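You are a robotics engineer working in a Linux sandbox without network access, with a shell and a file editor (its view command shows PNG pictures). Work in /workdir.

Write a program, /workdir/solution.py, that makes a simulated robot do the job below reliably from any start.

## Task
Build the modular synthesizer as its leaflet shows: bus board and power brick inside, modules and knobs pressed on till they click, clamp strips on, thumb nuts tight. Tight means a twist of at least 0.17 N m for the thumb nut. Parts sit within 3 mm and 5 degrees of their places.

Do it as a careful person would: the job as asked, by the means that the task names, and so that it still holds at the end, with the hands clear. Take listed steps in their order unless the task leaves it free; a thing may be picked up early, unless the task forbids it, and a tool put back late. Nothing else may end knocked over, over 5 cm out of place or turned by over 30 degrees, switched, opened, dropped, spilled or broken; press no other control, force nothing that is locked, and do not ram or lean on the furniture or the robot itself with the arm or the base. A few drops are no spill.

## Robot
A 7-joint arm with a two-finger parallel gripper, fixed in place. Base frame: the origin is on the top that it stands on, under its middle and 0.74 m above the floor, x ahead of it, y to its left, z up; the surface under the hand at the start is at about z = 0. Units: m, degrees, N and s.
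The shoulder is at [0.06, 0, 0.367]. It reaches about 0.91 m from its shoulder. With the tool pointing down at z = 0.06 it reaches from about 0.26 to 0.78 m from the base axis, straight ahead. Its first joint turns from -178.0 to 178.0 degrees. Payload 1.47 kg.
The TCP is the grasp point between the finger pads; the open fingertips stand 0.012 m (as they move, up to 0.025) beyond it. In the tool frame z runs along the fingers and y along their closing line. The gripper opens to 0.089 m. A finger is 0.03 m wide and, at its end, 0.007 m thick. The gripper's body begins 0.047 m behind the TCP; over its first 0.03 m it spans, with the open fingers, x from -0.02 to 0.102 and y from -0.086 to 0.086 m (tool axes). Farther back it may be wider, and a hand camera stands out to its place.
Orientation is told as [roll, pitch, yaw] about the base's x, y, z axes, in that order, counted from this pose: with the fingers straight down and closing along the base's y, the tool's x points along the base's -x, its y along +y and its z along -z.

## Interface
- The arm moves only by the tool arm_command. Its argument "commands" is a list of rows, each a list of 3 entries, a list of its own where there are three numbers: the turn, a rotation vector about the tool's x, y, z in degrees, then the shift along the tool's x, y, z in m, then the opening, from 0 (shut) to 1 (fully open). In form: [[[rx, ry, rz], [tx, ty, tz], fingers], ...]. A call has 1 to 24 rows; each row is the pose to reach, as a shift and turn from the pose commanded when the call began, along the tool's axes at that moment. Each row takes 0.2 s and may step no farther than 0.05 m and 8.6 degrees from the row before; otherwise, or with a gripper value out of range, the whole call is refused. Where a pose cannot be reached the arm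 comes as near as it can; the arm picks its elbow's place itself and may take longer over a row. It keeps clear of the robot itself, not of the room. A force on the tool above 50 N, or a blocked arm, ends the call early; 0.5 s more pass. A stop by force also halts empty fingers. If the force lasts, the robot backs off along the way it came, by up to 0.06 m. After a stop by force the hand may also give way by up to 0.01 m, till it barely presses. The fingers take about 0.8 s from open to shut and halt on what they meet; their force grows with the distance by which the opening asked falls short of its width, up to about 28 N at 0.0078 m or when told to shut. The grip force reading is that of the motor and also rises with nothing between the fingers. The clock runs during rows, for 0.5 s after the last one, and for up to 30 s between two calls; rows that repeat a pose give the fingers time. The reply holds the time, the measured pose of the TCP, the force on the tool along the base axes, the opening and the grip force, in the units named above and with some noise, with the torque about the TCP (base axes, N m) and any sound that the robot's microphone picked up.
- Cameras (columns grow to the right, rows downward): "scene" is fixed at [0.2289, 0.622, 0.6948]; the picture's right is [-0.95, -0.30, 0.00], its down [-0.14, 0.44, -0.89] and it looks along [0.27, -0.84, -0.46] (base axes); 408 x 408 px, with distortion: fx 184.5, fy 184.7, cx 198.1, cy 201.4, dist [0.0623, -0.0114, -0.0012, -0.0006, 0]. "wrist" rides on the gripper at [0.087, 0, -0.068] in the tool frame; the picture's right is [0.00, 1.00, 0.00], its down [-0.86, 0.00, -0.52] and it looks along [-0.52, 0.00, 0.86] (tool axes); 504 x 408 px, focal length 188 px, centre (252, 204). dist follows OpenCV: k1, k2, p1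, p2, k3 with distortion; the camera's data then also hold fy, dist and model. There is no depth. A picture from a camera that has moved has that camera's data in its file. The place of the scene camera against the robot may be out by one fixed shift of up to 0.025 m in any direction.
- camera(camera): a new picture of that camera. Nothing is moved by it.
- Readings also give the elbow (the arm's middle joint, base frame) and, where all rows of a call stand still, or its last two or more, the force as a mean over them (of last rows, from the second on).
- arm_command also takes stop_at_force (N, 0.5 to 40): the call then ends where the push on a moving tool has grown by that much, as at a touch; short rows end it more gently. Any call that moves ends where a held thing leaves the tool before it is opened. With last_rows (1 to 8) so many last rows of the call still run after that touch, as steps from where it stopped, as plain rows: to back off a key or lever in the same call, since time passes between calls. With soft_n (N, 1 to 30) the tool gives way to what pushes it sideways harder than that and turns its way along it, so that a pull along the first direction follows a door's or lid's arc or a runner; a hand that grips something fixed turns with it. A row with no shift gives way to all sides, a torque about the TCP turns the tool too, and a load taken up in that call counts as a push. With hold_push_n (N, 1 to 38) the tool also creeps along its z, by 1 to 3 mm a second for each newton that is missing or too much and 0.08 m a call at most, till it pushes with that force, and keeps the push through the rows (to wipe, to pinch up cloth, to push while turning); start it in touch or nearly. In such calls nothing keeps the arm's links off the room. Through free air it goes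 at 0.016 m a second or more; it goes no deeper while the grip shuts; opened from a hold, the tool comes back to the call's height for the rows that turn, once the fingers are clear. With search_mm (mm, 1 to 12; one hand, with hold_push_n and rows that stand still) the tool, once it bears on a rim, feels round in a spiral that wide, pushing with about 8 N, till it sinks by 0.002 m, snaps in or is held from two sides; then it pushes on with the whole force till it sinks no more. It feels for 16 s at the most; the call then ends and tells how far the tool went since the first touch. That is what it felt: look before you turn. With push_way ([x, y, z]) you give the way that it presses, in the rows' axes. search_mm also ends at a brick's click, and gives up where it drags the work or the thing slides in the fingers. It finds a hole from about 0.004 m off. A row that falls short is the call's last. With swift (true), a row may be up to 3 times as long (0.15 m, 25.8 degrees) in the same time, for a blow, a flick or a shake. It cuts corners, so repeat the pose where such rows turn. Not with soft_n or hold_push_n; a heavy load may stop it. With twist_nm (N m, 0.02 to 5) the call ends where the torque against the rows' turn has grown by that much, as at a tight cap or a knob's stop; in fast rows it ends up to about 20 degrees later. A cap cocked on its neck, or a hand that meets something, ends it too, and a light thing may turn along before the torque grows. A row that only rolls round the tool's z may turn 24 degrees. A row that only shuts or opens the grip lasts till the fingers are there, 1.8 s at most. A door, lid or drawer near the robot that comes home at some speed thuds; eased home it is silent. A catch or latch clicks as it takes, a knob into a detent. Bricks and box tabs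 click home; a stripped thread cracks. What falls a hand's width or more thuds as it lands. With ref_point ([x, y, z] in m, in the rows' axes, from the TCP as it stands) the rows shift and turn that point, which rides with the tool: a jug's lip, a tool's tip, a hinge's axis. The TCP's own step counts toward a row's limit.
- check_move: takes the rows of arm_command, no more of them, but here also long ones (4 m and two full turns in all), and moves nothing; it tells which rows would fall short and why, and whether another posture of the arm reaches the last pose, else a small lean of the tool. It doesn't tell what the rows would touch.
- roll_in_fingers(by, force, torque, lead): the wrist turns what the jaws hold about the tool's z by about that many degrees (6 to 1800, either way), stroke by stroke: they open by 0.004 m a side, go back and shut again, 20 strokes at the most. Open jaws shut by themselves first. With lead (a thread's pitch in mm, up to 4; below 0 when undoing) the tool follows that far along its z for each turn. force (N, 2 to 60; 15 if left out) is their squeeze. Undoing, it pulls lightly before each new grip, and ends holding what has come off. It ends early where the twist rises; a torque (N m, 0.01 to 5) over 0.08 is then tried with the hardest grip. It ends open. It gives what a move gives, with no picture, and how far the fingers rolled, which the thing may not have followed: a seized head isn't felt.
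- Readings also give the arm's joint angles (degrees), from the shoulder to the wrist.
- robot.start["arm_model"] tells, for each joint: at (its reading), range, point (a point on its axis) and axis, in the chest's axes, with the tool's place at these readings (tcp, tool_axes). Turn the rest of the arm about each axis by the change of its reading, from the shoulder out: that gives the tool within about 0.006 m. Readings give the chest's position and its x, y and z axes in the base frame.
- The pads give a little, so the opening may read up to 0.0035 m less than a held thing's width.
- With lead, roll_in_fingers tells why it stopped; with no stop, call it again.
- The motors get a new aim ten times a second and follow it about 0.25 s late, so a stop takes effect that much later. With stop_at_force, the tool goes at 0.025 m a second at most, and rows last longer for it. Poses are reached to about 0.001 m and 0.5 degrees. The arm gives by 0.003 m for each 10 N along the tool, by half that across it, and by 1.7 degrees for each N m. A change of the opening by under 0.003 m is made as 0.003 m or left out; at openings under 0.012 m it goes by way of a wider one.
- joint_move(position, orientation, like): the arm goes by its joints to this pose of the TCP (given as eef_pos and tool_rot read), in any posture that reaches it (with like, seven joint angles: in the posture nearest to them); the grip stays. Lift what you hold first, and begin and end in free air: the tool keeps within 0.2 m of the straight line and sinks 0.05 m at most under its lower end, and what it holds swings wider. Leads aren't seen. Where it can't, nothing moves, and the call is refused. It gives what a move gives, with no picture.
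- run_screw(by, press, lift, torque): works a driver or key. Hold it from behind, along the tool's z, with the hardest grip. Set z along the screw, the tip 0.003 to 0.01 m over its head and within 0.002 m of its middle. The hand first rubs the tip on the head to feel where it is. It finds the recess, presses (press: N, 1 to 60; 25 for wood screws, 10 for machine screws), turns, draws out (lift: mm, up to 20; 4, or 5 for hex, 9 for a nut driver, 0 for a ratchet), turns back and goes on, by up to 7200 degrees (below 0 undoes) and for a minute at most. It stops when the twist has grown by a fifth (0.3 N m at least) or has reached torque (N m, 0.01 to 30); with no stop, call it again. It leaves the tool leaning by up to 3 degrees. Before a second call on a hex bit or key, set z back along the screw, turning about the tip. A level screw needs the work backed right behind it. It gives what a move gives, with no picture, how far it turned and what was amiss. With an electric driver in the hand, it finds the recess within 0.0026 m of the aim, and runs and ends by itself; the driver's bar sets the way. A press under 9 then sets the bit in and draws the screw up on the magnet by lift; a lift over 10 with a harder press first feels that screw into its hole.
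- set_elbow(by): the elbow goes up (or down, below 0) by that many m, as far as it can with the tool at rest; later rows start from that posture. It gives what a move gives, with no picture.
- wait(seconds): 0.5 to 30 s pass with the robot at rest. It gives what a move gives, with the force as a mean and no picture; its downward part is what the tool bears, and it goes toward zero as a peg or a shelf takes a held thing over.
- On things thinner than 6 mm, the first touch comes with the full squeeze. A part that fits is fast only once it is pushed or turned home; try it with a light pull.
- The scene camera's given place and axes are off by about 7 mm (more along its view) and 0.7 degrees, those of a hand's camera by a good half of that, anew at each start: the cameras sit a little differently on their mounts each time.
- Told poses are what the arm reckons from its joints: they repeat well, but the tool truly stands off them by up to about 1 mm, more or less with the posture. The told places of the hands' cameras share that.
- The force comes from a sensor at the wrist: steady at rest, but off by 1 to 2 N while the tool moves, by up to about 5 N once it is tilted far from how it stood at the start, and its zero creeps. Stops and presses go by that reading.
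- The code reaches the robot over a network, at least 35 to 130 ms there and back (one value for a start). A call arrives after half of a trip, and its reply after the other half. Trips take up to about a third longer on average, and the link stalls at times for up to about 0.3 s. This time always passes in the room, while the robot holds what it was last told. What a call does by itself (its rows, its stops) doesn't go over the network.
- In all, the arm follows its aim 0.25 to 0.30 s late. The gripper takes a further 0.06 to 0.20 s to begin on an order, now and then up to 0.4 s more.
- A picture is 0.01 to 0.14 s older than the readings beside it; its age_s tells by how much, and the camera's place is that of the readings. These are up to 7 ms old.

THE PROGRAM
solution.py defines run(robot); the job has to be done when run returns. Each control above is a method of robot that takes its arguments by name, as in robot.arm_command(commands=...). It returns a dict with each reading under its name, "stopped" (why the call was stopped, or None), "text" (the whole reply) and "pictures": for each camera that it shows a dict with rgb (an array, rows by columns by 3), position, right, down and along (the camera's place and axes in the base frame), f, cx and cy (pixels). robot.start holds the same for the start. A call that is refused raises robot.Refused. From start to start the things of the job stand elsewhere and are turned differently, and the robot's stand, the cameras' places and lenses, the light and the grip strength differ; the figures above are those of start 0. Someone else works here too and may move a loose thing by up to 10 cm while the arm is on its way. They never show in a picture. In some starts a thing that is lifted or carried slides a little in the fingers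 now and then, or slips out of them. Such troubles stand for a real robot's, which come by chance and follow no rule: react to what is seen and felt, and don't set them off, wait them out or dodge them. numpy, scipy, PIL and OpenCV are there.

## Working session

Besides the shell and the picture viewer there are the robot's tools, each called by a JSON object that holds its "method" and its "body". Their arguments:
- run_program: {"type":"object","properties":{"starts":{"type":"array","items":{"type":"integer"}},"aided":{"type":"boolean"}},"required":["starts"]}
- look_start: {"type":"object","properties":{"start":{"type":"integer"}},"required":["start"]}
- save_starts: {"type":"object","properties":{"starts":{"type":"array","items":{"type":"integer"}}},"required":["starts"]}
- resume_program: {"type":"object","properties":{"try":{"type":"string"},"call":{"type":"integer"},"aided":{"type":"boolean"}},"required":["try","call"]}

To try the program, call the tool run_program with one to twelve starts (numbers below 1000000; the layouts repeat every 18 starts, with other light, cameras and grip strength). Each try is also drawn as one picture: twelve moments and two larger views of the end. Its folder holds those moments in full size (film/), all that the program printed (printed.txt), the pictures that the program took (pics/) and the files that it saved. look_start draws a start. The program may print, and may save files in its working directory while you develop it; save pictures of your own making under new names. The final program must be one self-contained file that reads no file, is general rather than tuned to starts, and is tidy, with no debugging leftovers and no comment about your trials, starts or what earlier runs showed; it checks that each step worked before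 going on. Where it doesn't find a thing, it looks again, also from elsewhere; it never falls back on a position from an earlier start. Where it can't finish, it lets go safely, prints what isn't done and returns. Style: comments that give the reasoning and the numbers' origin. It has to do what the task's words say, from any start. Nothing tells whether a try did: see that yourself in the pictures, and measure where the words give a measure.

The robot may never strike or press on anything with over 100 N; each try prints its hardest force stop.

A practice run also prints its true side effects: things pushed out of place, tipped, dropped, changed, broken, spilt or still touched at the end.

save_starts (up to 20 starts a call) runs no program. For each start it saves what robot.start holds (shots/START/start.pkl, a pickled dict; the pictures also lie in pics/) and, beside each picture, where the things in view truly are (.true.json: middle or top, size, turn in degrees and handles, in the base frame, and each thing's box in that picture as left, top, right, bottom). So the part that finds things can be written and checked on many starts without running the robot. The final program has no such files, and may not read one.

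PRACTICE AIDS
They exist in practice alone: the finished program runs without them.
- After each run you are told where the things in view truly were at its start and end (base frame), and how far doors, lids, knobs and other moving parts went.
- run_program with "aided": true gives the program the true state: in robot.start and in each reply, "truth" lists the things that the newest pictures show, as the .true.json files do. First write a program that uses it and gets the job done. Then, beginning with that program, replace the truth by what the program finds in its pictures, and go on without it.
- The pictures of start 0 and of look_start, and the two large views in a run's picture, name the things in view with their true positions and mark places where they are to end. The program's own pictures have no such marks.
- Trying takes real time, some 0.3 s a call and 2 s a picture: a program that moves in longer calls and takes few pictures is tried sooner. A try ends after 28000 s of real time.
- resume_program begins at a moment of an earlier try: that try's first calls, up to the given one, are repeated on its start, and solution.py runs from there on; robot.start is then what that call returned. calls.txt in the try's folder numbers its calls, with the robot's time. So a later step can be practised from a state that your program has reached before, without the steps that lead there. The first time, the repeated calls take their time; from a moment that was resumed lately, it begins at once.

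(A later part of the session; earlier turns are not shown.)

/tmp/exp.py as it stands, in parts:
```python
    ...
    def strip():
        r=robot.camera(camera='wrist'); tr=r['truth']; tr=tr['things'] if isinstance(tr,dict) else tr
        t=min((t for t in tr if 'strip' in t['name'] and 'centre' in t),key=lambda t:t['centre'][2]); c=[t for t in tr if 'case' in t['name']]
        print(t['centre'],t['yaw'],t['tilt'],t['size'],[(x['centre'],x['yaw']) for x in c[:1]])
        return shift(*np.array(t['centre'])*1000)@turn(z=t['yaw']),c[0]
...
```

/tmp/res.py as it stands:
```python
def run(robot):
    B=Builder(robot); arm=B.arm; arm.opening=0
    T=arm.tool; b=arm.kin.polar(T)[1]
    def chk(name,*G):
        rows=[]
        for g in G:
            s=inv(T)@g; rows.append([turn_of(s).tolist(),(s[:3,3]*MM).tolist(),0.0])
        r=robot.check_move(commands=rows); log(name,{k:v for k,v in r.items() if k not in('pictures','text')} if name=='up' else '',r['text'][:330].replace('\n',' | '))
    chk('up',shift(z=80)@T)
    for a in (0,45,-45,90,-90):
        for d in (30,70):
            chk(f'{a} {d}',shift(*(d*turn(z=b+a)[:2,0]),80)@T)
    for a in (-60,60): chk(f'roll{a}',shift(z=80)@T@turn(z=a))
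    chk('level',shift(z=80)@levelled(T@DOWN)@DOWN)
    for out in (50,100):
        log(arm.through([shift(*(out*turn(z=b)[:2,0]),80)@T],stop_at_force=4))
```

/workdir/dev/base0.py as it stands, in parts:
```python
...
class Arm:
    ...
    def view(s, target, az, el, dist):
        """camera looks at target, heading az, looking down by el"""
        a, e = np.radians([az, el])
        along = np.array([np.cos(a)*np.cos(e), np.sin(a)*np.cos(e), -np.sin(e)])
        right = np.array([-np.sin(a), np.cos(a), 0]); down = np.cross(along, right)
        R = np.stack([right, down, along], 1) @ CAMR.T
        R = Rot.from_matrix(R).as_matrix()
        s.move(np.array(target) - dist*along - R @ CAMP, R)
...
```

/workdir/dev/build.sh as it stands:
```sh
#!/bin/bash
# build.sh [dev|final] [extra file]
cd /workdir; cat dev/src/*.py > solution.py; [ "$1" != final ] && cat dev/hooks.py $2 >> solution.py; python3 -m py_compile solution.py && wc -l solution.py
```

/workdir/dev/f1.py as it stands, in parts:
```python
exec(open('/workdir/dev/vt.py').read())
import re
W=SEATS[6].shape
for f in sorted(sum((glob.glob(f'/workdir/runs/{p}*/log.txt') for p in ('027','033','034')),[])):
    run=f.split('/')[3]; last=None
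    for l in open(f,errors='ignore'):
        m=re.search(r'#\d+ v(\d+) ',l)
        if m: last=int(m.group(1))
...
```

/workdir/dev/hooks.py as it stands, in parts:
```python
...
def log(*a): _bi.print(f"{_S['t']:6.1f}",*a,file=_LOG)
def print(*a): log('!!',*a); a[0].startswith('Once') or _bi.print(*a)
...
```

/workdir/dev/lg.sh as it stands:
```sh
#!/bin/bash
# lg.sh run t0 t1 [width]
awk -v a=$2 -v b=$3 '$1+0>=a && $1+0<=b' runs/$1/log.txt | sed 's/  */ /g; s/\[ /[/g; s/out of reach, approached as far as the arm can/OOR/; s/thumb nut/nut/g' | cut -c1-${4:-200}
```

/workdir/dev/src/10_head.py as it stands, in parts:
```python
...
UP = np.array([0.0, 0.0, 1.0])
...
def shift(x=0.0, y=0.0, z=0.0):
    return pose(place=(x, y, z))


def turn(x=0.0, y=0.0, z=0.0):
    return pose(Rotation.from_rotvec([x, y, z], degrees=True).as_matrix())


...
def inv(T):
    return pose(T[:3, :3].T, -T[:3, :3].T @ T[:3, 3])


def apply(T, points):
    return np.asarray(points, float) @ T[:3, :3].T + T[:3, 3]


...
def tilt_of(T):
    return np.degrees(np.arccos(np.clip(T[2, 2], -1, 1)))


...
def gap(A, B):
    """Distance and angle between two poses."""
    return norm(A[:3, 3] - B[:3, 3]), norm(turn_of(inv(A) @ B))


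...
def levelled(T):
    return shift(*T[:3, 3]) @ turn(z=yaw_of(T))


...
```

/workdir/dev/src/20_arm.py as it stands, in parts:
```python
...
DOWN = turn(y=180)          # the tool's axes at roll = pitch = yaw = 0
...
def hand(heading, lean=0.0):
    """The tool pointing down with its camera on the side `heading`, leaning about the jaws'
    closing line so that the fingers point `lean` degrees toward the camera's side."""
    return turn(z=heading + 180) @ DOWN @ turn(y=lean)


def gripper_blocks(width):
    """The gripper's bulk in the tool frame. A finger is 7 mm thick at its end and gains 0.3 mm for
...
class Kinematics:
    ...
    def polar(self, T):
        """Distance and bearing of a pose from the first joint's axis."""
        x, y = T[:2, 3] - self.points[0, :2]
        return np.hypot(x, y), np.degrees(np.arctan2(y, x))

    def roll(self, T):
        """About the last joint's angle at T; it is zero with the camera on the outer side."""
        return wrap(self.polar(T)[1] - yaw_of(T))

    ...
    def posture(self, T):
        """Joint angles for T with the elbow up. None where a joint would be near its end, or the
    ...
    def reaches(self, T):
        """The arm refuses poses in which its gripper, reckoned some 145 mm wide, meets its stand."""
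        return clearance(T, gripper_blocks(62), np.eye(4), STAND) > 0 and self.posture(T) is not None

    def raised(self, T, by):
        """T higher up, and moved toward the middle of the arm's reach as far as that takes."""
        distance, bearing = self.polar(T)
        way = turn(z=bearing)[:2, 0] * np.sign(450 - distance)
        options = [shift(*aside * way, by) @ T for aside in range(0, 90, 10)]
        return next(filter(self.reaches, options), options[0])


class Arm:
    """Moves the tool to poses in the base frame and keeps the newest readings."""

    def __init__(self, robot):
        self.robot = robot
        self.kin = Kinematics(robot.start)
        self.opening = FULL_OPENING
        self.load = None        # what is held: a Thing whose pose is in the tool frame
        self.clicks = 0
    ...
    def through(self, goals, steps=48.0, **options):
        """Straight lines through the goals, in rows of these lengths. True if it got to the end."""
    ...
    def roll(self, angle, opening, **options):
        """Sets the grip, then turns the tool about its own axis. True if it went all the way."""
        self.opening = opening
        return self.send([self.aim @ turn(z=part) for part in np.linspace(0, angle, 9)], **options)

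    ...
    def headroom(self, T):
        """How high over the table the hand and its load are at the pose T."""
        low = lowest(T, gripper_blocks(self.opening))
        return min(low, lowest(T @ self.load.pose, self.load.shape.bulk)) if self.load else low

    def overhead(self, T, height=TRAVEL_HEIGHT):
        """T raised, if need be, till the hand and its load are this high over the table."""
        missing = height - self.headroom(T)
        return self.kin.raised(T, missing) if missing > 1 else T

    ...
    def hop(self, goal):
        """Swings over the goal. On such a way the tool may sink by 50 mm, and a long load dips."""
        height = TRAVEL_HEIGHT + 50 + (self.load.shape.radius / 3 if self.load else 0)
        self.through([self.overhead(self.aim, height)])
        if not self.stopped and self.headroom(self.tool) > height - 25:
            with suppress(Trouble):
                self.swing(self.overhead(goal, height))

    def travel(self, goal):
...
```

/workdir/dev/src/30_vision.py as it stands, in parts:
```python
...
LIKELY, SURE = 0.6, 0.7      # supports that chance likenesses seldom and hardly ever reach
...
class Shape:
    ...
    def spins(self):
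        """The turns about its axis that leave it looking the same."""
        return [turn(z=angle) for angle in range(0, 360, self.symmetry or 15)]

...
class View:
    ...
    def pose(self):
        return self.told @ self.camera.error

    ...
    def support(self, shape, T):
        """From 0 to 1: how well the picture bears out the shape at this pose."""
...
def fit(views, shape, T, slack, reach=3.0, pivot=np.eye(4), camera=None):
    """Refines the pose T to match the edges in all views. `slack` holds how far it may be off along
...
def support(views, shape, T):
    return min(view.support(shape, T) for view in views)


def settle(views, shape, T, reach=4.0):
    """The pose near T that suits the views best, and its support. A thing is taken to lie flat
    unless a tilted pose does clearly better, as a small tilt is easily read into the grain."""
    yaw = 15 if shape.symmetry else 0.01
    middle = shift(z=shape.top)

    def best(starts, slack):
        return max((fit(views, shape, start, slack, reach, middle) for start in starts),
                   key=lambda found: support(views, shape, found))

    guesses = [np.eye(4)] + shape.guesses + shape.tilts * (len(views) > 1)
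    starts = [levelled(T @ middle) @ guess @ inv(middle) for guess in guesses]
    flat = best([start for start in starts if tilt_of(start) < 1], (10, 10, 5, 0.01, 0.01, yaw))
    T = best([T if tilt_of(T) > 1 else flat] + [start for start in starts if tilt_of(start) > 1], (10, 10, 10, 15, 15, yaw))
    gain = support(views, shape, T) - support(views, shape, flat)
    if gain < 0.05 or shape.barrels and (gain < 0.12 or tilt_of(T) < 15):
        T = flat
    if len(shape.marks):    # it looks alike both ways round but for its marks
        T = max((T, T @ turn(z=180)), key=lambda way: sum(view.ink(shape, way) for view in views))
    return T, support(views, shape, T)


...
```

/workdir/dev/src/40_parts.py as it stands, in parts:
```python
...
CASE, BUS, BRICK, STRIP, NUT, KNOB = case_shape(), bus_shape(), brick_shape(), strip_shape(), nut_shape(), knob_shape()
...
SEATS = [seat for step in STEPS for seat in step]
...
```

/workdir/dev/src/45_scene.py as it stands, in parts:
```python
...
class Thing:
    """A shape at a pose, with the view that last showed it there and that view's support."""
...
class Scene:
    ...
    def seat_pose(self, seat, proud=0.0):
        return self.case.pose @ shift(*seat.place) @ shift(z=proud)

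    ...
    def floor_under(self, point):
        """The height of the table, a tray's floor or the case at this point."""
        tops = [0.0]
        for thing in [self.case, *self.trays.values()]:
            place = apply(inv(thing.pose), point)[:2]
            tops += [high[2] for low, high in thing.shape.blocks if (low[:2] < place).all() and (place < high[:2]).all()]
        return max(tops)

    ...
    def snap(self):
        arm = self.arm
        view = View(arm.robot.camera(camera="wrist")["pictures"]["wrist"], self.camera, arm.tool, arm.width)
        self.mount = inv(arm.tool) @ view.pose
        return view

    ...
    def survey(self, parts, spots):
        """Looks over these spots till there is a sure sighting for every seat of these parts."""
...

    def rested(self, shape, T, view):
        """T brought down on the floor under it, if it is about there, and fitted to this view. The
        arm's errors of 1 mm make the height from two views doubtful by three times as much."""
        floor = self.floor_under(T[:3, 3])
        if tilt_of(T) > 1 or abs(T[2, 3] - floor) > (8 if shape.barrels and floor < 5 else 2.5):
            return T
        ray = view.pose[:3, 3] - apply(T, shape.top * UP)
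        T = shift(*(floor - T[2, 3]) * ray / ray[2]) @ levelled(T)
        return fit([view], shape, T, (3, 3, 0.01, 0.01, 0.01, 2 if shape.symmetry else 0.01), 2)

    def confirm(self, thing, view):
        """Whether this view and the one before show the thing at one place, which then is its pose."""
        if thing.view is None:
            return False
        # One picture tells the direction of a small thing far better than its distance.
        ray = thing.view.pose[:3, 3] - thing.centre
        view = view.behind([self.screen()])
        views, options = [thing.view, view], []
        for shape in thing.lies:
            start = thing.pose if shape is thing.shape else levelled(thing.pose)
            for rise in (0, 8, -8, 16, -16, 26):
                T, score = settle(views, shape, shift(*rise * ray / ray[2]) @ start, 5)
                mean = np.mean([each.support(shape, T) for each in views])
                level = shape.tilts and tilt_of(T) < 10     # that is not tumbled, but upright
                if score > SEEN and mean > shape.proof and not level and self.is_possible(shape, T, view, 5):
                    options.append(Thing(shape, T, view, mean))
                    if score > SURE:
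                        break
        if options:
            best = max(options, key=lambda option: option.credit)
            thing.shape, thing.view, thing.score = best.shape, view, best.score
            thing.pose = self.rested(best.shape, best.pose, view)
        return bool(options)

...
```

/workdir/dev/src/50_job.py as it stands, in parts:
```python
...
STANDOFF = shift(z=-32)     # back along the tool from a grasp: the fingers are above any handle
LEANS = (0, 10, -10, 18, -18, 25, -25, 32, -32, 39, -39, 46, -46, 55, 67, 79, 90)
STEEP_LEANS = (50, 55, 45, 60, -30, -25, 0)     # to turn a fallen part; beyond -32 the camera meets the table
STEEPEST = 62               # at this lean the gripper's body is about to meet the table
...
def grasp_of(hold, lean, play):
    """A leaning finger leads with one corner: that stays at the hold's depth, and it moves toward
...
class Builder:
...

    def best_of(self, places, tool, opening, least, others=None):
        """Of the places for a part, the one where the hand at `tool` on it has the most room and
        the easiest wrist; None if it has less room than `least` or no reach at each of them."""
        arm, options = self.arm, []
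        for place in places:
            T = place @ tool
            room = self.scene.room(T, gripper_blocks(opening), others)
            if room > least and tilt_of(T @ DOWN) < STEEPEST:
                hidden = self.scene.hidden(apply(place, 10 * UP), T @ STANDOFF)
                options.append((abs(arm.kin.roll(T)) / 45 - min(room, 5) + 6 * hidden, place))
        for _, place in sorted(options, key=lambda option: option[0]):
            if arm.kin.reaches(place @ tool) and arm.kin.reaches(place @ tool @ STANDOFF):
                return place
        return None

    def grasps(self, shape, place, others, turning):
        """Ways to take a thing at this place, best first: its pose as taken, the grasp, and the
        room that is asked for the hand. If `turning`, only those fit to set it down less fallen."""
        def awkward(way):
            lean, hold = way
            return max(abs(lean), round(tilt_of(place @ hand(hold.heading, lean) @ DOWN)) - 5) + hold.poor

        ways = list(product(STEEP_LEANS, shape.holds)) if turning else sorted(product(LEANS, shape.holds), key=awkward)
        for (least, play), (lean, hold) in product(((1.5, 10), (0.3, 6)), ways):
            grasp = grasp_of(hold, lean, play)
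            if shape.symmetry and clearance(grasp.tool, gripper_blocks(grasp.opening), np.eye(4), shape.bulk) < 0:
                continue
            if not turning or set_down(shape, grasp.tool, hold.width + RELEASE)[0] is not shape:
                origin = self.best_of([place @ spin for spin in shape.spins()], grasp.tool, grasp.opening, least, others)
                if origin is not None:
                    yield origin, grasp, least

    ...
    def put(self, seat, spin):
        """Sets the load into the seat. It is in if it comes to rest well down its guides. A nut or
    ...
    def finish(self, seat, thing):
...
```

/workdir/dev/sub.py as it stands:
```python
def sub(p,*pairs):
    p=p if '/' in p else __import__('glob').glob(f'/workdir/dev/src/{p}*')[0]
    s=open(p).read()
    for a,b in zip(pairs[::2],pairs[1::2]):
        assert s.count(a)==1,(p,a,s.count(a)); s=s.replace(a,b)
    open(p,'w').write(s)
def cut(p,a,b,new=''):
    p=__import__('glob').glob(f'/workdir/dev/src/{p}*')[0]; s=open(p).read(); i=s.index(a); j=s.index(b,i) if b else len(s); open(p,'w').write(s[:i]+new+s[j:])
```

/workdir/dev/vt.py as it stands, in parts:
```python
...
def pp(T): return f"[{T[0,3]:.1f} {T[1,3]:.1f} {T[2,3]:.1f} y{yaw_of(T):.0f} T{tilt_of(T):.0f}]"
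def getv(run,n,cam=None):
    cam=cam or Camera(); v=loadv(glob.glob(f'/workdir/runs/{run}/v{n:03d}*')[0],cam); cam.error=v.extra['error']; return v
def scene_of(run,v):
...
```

```bash
cd /workdir; cp -r dev/src dev/src_034; cat > /tmp/e1.py <<'EOF'
exec(open('/workdir/dev/sub.py').read())
cut('20','    def raised(self, T, by):','class Arm:','''    def is_calm(self, T):
        """Leaning sideways with a nearly straight wrist, the arm tends to swing its elbow right round."""
        twist, bend = np.abs(self.posture(T)[4:6])
        return twist < 35 or bend > 20

    def eased(self, T, by):
        """T moved toward the middle of the arm's reach."""
        distance, bearing = self.polar(T)
        return shift(*turn(z=bearing)[:3, 0] * by * np.sign(450 - distance)) @ T

    def raised(self, T, by):
        """T higher up, and eased as far as that takes."""
        options = [shift(z=by) @ self.eased(T, aside) for aside in range(0, 90, 10)]
        return next(filter(self.reaches, options), options[0])


''')
sub('20','''        self.through([self.overhead(self.aim, height)])
        if not self.stopped and''','''        self.through([self.overhead(self.aim, height)])
        for _ in range(3):      # an elbow that has swung round meets the column on a straight way up
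            if self.short and self.headroom(self.tool) < height - 25:
                self.through([self.kin.eased(self.overhead(self.aim, height), 40)], stop_at_force=4)
        if not self.stopped and''')
sub('30','''def settle(views, shape, T, reach=4.0):
    """The pose near T that suits the views best, and its support. A thing is taken to lie flat
    unless a tilted pose does clearly better, as a small tilt is easily read into the grain."""''',
'''def settle(views, shape, T, reach=4.0, untouched=False):
    """The pose near T that suits the views best, and its support. A thing is taken to lie flat
    unless a tilted pose does clearly better, as a small tilt is easily read into the grain. Into
    a nut or knob even a large one is, so they count as flat while they are untouched."""''',
'''shape.barrels and (gain < 0.12 or tilt_of(T) < 15):''','''shape.barrels and (untouched or gain < 0.12 or tilt_of(T) < 15):''')
cut('45','    def rested(self','    def confirm(self','''    def rested(self, shape, T, view):
        """T brought down on the floor under it and fitted to this view, if it is about there or a large
        thing then fits better. The arm's errors of 1 mm make the height from two views doubtful by
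        three times as much, or more."""
        floor = self.floor_under(T[:3, 3])
        height, tilt = abs(T[2, 3] - floor), tilt_of(T)
        ray = view.pose[:3, 3] - apply(T, shape.top * UP)
        rest = shift(*(floor - T[2, 3]) * ray / ray[2]) @ levelled(T)
        rest = fit([view], shape, rest, (3, 3, 0.01, 0.01, 0.01, 2 if shape.symmetry else 0.01), 3)
        if shape.barrels:
            return rest if tilt < 1 and height < (10 if floor < 5 else 2.5) else T
        better = tilt < 12 and height < 16 and view.support(shape, rest) > max(view.support(shape, T) + 0.05, SURE)
        return rest if better or tilt < 1 and height < 2.5 else T

''')
sub('45','''@ start, 5)''','''@ start, 5, thing.lies == [shape])''')
cut('50','    def best_of(self','    def grasps(self','''    def best_of(self, places, tool, opening, least, others=None, calm=(True, False)):
        """Of the places for a part, the one where the hand at `tool` on it has the most room and
        the easiest wrist; None if it has less room than `least` or no reach at each of them.
        `calm` tells which kinds of posture to try, and in which order."""
        kin, options = self.arm.kin, []
        for place in places:
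            T = place @ tool
            room = self.scene.room(T, gripper_blocks(opening), others)
            if room > least and tilt_of(T @ DOWN) < STEEPEST:
                hidden = self.scene.hidden(apply(place, 10 * UP), T @ STANDOFF)
                options.append((abs(kin.roll(T)) / 45 - min(room, 5) + 6 * hidden, place))
        for kind, (_, place) in product(calm, sorted(options, key=lambda option: option[0])):
            T = place @ tool
            if kin.reaches(T) and kin.is_calm(T) == kind and kin.reaches(T @ STANDOFF):
                return place
        return None

''')
sub('50','''            lean, hold = way
            return max(abs(lean), round(tilt_of(place @ hand(hold.heading, lean) @ DOWN)) - 5) + hold.poor

        ways = list(product(STEEP_LEANS, shape.holds)) if turning else sorted(product(LEANS, shape.holds), key=awkward)
        for (least, play), (lean, hold) in product(((1.5, 10), (0.3, 6)), ways):''',
'''            lean, hold, calm = way
            slant = round(tilt_of(place @ hand(hold.heading, lean) @ DOWN))
            return max(abs(lean), slant - 5) + hold.poor + 16 * (not calm)

        ways = product(STEEP_LEANS if turning else LEANS, shape.holds, (True, False))
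        for (least, play), (lean, hold, calm) in product(((1.5, 10), (0.3, 6)), ways if turning else sorted(ways, key=awkward)):''',
'''                origin = self.best_of([place @ spin for spin in shape.spins()], grasp.tool, grasp.opening, least, others)''',
'''                origins = [place @ spin for spin in shape.spins()]
                origin = self.best_of(origins, grasp.tool, grasp.opening, least, others, [calm])''')
EOF
python3 /tmp/e1.py; dev/build.sh dev
cat > dev/f2.py <<'EOF'
exec(open('/workdir/dev/vt.py').read())
import re
W=SEATS[6].shape
for f in sorted(sum((glob.glob(f'/workdir/runs/{p}*/log.txt') for p in ('027','033','034')),[])):
    run=f.split('/')[3]; last=None
    for l in open(f,errors='ignore'):
        m=re.search(r'#\d+ v(\d+) ',l)
        if m: last=int(m.group(1))
        m=re.search(r'confirm (thu|whi|pow|bus) True (\d+) .*\] \[(\S+) (\S+) (\S+) y(\S+) T(\S+)\]',l)
        if m and float(m.group(7))>1.5 and float(m.group(5))<30 and (m.group(1)!='bus' or float(m.group(7))<12 and m.group(2)=='8'):
            shape=dict(thu=NUT,whi=W,pow=BRICK,bus=BUS)[m.group(1)]
            a=getv(run,int(m.group(2))); b=getv(run,last,a.camera); C=b.extra['case']; B,sc=scene_of(run,b)
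            T=C@shift(*map(float,m.group(3,4,5)))@turn(z=float(m.group(6)))
            T=min((P for n,P in b.extra['loose'] if n==shape.name),key=lambda P:gap(P,T)[0])
            t=Thing(shape,T,a,.8); sc.loose=[t]; ok=sc.confirm(t,b)
            print(run[:3],run[-3:],m.group(1),l[l.index('True'):].split('moved')[0].strip()[5:],'| now',ok,pp(inv(C)@t.pose),round(float(b.support(shape,t.pose)),2))
EOF
python3 dev/f2.py
```

```text
1925 solution.py
027 102 bus 8 [0.8, 0.76] [-122.6 -288.7 4.9 y-6.7 T9.4] | now True [-122.6 -288.7 4.9 y-7 T9] 0.76
027 102 whi 7 [0.94, 0.59] [-371.9 -132.8 9.6 y0.3 T2.0] | now True [-370.0 -134.4 2.9 y0 T0] 0.84
027 105 bus 8 [0.93, 0.89] [-147.0 -229.7 11.1 y4.1 T5.9] | now True [-147.0 -229.7 11.1 y4 T6] 0.89
027 105 whi 7 [0.63, 0.61] [-370.6 -132.0 17.6 y0.2 T2.2] | now True [-369.0 -132.5 3.5 y1 T0] 0.96
027 105 whi 38 [0.72, 0.82] [-367.5 -135.6 10.9 y1.4 T4.9] | now True [-367.8 -133.4 3.5 y1 T0] 0.99
027 106 pow 14 [1.0, 0.99] [-221.0 -129.5 4.3 y-179.9 T2.2] | now True [-221.0 -129.5 4.3 y-180 T2] 0.99
027 108 thu 9 [0.78, 0.58] [210.5 22.2 3.0 y-133.7 T22.9] | now True [208.3 25.3 3.5 y-137 T0] 0.69
027 109 bus 8 [0.86, 0.86] [-88.3 -262.2 15.7 y-16.9 T8.2] | now True [-88.3 -262.2 15.7 y-17 T8] 0.86
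027 109 pow 17 [1.0, 0.99] [-226.0 -102.5 4.2 y-179.8 T2.1] | now True [-226.0 -102.5 4.2 y-180 T2] 0.99
027 109 whi 7 [0.85, 0.81] [-372.4 -136.8 9.9 y-0.6 T7.2] | now True [-371.3 -135.7 3.5 y-0 T0] 0.95
027 112 bus 8 [0.88, 0.87] [-85.2 -240.2 13.2 y-17.4 T6.9] | now True [-85.2 -240.2 13.2 y-17 T7] 0.87
033 112 bus 8 [0.87, 0.87] [-84.7 -240.3 13.4 y-17.5 T6.8] | now True [-84.7 -240.3 13.4 y-17 T7] 0.87
033 113 bus 8 [0.66, 0.56] [155.7 -237.7 11.5 y-8.0 T5.6] | now True [155.7 -237.7 11.5 y-8 T6] 0.56
033 113 pow 14 [0.99, 0.89] [-200.7 -183.2 5.0 y111.7 T2.3] | now True [-200.7 -183.2 5.0 y112 T2] 0.89
033 113 whi 7 [0.93, 0.59] [-362.3 -144.2 9.3 y0.1 T6.7] | now True [-361.3 -142.7 2.0 y0 T0] 0.85
033 115 pow 14 [0.99, 0.99] [-220.6 -129.9 5.1 y-179.8 T2.8] | now True [-220.6 -129.9 5.1 y-180 T3] 0.99
033 117 thu 9 [0.9, 0.74] [253.7 26.9 1.1 y-136.7 T17.4] | now True [253.5 27.6 2.6 y-136 T0] 0.79
033 119 whi 7 [0.76, 0.72] [-388.6 -125.3 9.7 y-1.8 T10.6] | now True [-386.7 -124.8 2.4 y-1 T0] 0.96
033 119 thu 9 [0.85, 0.79] [294.0 22.4 8.0 y-136.0 T23.6] | now True [294.7 26.0 3.8 y-135 T0] 0.93
033 120 bus 8 [0.81, 0.73] [-123.5 -288.3 5.2 y-6.7 T9.2] | now True [-123.5 -288.3 5.2 y-7 T9] 0.73
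033 120 pow 14 [0.99, 0.66] [-195.8 -103.4 4.9 y89.7 T2.6] | now True [-195.8 -103.4 4.9 y90 T3] 0.66
033 121 thu 9 [0.82, 0.55] [215.5 37.8 4.7 y-128.9 T23.2] | now True [211.7 37.9 4.5 y-136 T0] 0.67
033 122 thu 9 [0.85, 0.83] [257.6 21.5 7.9 y-88.6 T21.1] | now True [258.1 25.4 3.3 y-89 T0] 0.9
034 116 bus 8 [0.68, 0.75] [88.4 -250.9 6.9 y20.5 T6.3] | now True [88.4 -250.9 6.9 y20 T6] 0.75
034 116 pow 17 [0.99, 0.97] [-224.8 -169.9 2.6 y-178.9 T3.6] | now True [-224.8 -169.9 2.6 y-179 T4] 0.97
034 116 whi 7 [0.86, 0.62] [-373.7 -143.9 13.0 y-0.8 T5.3] | now True [-371.8 -142.6 1.9 y-0 T0] 0.84
034 116 whi 38 [0.76, 0.82] [-370.4 -145.4 10.7 y-179.6 T4.9] | now True [-370.4 -145.4 10.7 y-180 T5] 0.82
034 116 whi 40 [0.75, 0.86] [-371.0 -143.3 3.7 y0.1 T1.8] | now True [-371.0 -143.3 3.7 y0 T2] 0.86
034 116 thu 9 [0.81, 0.82] [204.9 52.7 12.0 y-88.0 T17.6] | now True [206.9 53.4 4.1 y-89 T0] 0.51
034 123 bus 8 [0.89, 0.85] [-146.7 -229.9 11.1 y4.1 T5.8] | now True [-146.7 -229.9 11.1 y4 T6] 0.85
034 124 pow 14 [0.99, 0.99] [-219.5 -130.9 4.1 y-179.9 T2.8] | now True [-219.5 -130.9 4.1 y-180 T3] 0.99
034 127 bus 8 [0.91, 0.87] [-89.8 -262.0 15.9 y-16.8 T8.2] | now True [-89.8 -262.0 15.9 y-17 T8] 0.87
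034 127 thu 9 [0.82, 0.79] [216.7 24.0 14.1 y-138.3 T32.2] | now True [216.1 30.4 3.9 y-137 T0] 0.69
034 130 bus 8 [0.87, 0.85] [-83.3 -240.5 13.2 y-17.5 T6.9] | now True [-83.3 -240.5 13.2 y-17 T7] 0.85
034 130 thu 9 [0.83, 0.73] [258.1 24.0 8.0 y-86.9 T25.8] | now True [258.8 28.7 2.0 y-89 T0] 0.73
034 130 thu 64 [0.71, 0.52] [255.7 23.1 5.8 y-122.0 T33.1] | now False [258.1 24.0 8.0 y-120 T26] 0.31
034 131 bus 8 [0.7, 0.79] [154.7 -237.6 11.7 y-8.5 T5.8] | now True [154.7 -237.6 11.7 y-9 T6] 0.79
034 131 pow 14 [0.99, 0.84] [-201.6 -182.1 3.5 y111.9 T3.1] | now True [-201.6 -182.1 3.5 y112 T3] 0.84
034 131 pow 17 [0.99, 0.8] [-195.3 -171.9 3.0 y118.0 T2.7] | now True [-195.3 -171.9 3.0 y118 T3] 0.8
```

```bash
cd /workdir; cat dev/mkres.py; ls runs | tail -8
```

```text
# mkres.py run n [count] : harness that resumes after view n of that run and installs the next seat(s)
exec(open('/workdir/dev/vt.py').read())
run,n=sys.argv[1].replace('_','_start'),int(sys.argv[2]); count=int(sys.argv[3]) if len(sys.argv)>3 else 1
v=getv(run,n); x=v.extra
import re
call=[re.search(r'#(\d+) ',l).group(1) for l in open(f'/workdir/runs/{run}/log.txt') if f' v{n} ' in l][0]; print(run,'call',call)
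open('/tmp/res.py','w').write(f'''
def run(robot):
    B=Builder(robot); sc=B.scene; by={{s.shape.name:s.shape for s in SEATS}}
    sc.camera.error=np.array({x['error'].tolist()}); sc.bench=np.array({x['case'].tolist()}); sc.case=Thing(CASE,sc.bench); sc.set_built([SEATS[k] for k in {x['built']}])
    B.arm.opening=B.arm.width if B.arm.width>1 else 0; sc.snap(); todo=[s for s in SEATS if s not in sc.built]; sc.upset.add(todo[0].shape)
    try:
        sc.survey(list(dict.fromkeys(s.shape for s in todo)),NEAR_BY)
        for n,T in {[(n,T.tolist()) for n,T in x['loose']]}:
            if by[n] is todo[0].shape and not any(t.shape.part is by[n] for t in sc.loose): sc.lose(Thing(by[n],np.array(T)))
        for seat in todo[:{count}]: B.install(seat)
    except BaseException: log(_tb.format_exc())
    B.retire()
''')
034_start127
034_start128
034_start129
034_start130
034_start131
034_start132
035_start116
036_start116
```

```bash
cd /workdir; python3 dev/mkres.py 034_116 90 2 && python3 - <<'EOF'
s=open('/tmp/res.py').read()
s=s.replace("sc.snap(); todo","B.arm.opening=0; sc.snap(); todo").replace("sc.upset.add(todo[0].shape)","").replace("        sc.survey(list(dict","""        g=min((grasp_of(KNOB.holds[0],l,10) for l in (10,-10)),key=lambda g:abs(g.tool[0,3]+1.4)); B.grasp=g; B.arm.load=Thing(KNOB,inv(g.tool))
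        seat=todo.pop(0); P=sc.seat_pose(seat); place=B.best_of([P@s for s in KNOB.spins()],g.tool,25,1.5)
        B.finish(seat,B.put(seat,inv(P)@place))
        sc.survey(list(dict""")
open('/tmp/res.py','w').write(s)
EOF
dev/build.sh dev /tmp/res.py
```

```text
034_start116 call 413
1940 solution.py
```

{"method": "resume_program", "body": {"try": "034_start116", "call": 415}}

```text
start 116: the program ran to its end; ended at 1200 s after 66 calls; force stops 0; side effects: none; picture: runs/037_start116/film.png
truly, at the start (base frame, m): synthesizer case middle [0.22, -0.4, 0.034], turned 90.0 degrees; bus board middle [0.472, -0.314, 0.012], turned 111.0 degrees; power brick middle [0.359, -0.62, 0.013], turned 90.0 degrees; clamp strip middle [0.389, -0.414, 0.022], turned 91.0 degrees; clamp strip middle [0.342, -0.415, 0.022], turned 91.0 degrees; red oscillator module middle [0.36, -0.696, 0.026], turned 90.0 degrees; blue filter module middle [0.218, -0.695, 0.026], turned 90.0 degrees; yellow envelope module middle [0.214, -0.608, 0.026], turned 102.0 degrees; white mixer module middle [0.359, -0.772, 0.026], turned 90.0 degrees; green delay module middle [0.217, -0.771, 0.026], turned 90.0 degrees; thumb nut middle [0.167, -0.191, 0.011], turned 84.0 degrees; thumb nut middle [0.172, -0.142, 0.011], turned 84.0 degrees; thumb nut middle [0.177, -0.092, 0.011], turned 84.0 degrees; thumb nut middle [0.182, -0.042, 0.011], turned 84.0 degrees; encoder knob middle [0.276, -0.203, 0.013], turned 84.0 degrees; encoder knob middle [0.281, -0.153, 0.013], turned 84.0 degrees
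truly, at the end (base frame, m): synthesizer case middle [0.219, -0.399, 0.034], turned 89.0 degrees; clamp strip middle [0.161, -0.399, 0.053], turned 89.0 degrees; clamp strip middle [0.277, -0.401, 0.053], turned 89.0 degrees; red oscillator module middle [0.218, -0.48, 0.05], turned 89.0 degrees; blue filter module middle [0.218, -0.44, 0.05], turned 89.0 degrees; yellow envelope module middle [0.219, -0.399, 0.05], turned 89.0 degrees; white mixer module middle [0.22, -0.317, 0.05], turned 89.0 degrees; green delay module middle [0.219, -0.358, 0.05], turned 89.0 degrees; thumb nut middle [0.275, -0.521, 0.064], turned 7.0 degrees; thumb nut middle [0.159, -0.52, 0.064], turned 24.0 degrees; thumb nut middle [0.278, -0.277, 0.064], turned -7.0 degrees; encoder knob middle [0.185, -0.48, 0.06], turned 9.0 degrees; encoder knob middle [0.281, -0.153, 0.013], turned 84.0 degrees; encoder knob middle [0.185, -0.439, 0.06], turned -56.0 degrees; encoder knob middle [0.287, -0.103, 0.013], turned 84.0 degrees; encoder knob middle [0.292, -0.053, 0.013], turned 84.0 degrees
```

```bash
cd /workdir; dev/lg.sh 037_start116 0 1100 170 | head -24; grep -a '!!\|=== \|take ' runs/037_start116/log.txt | cut -c1-140
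```

```text
 0.0 #1 v1 run
1062.3 #2 arm_20 [200.5 -52.1 94.4 y166.4 T9.8] F [-1.0, -0.1, -0.1] w 19.2 [-123 -38 106 160 74 28 20] OOR: row 2 (row 2: the arm would meet the robot's body; short by 0
1063.2 #3 arm_2 [200.6 -52.5 96.1 y166.4 T9.8] F [-0.8, -0.1, 0.1] w 19.2 [-122 -38 105 160 74 28 20] OOR: row 1 (row 1: the arm would meet the robot's body; short by 0.0
1067.6 #4 arm_2 [174.0 -82.4 173.8 y166.4 T9.8] F [-0.7, 0.1, -0.1] w 19.2 [-112 -48 82 155 57 46 27] 
1071.8 #5 join0 [-81.2 31.7 174.4 y90.2 T9.9] F [0.2, 0.1, 0.1] w 19.2 [-70 20 -3 118 -12 46 118] 
1073.2 #6 arm_4 [-81.2 31.4 119.4 y90.1 T10.3] F [0.3, 0.0, 0.4] w 19.2 [-68 26 -4 119 -13 38 120] 
1073.2 #7 v2 aim_at
1073.2 load knob [0.26, 0.93] [1.15 0.2 0.5 ] [0.01 0.31 -0.01]
1073.2 case True 0.75 [220.4 -400.4 0.3 y88.5 T0.5]
1077.7 #8 arm_16 [-81.5 29.8 83.6 y89.6 T9.7] F [0.8, 0.0, 0.6] w 19.2 [-68 31 -5 119 -12 34 120] stopped in row 16: TOUCH
1077.7 lowered True off [0.67 -0.02 -1.39]
1079.0 #9 arm_2 [-81.6 30.2 83.4 y90.1 T9.7] F [0.1, 0.1, 0.5] w 25.2 [-68 31 -5 119 -12 34 120] 
1080.2 #10 arm_2 [-81.5 24.9 115.1 y90.1 T9.8] F [0.1, 0.2, 0.4] w 25.2 [-67 27 -5 119 -12 38 120] 
1084.9 #11 arm_20 [-82.0 33.4 109.2 y-164.9 T0.5] F [0.0, 0.2, 0.3] w 25.2 [-96 28 20 122 -17 33 13] 
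1086.4 #12 arm_2 [-82.0 33.4 109.2 y-164.9 T0.5] F [0.1, 0.2, 0.2] w 0.0 [-96 28 20 122 -17 33 13] 
1088.7 #13 arm_7 [-81.9 33.1 93.7 y-164.9 T0.5] F [0.2, 0.1, 0.7] w 0.0 [-95 30 19 122 -18 31 14] stopped in row 7: TOUCH
1088.7 lowered True off [-0.18 -0.47 -0.51]
1090.7 #14 arm_7 hold_p=15 [-82.1 32.9 93.4 y-164.9 T0.5] F [-1.0, 5.7, 15.2] w 0.0 [-95 30 19 122 -18 31 14] 
1092.8 #15 arm_7 hold_p=23 [-82.2 32.8 93.3 y-164.9 T0.6] F [-2.2, 9.2, 22.0] w 0.0 [-95 30 19 122 -18 31 14] 
1094.8 #16 arm_7 hold_p=30 [-82.3 32.8 93.3 y-164.8 T0.7] F [-2.9, 12.5, 28.9] w 0.0 [-94 30 19 121 -18 31 14] 
1096.9 #17 arm_7 hold_p=38 [-82.0 32.6 92.3 y-164.9 T0.8] F [-4.4, 16.4, 37.8] w 0.0 [-94 30 18 121 -18 31 14] heard: snap
1097.9 #18 arm_1 [-80.9 33.1 115.5 y-164.9 T0.4] F [-0.3, 0.1, 0.1] w 0.0 [-95 26 20 122 -16 33 12] 
1112.7 === install knob [-41.  33.  52.] real 89 cpu 5
1116.7 take kno tool on part [1.4 -0.0 31.7 y-0.0 T10.0] open 30 tool [228.4 -148.3 35.7 y-45.0 T10.0]
1157.4 === done knob [-41.  33.  52.] real 155 cpu 7
1157.4 === install knob [  0. -33.  52.] real 155 cpu 7
1162.3 take kno tool on part [1.4 -0.0 31.7 y-0.0 T10.0] open 30 tool [234.4 -99.9 35.7 y-30.0 T10.0]
1198.3 === done knob [  0. -33.  52.] real 219 cpu 9
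```

```bash
cd /workdir; dev/build.sh dev
```

```text
1925 solution.py
```

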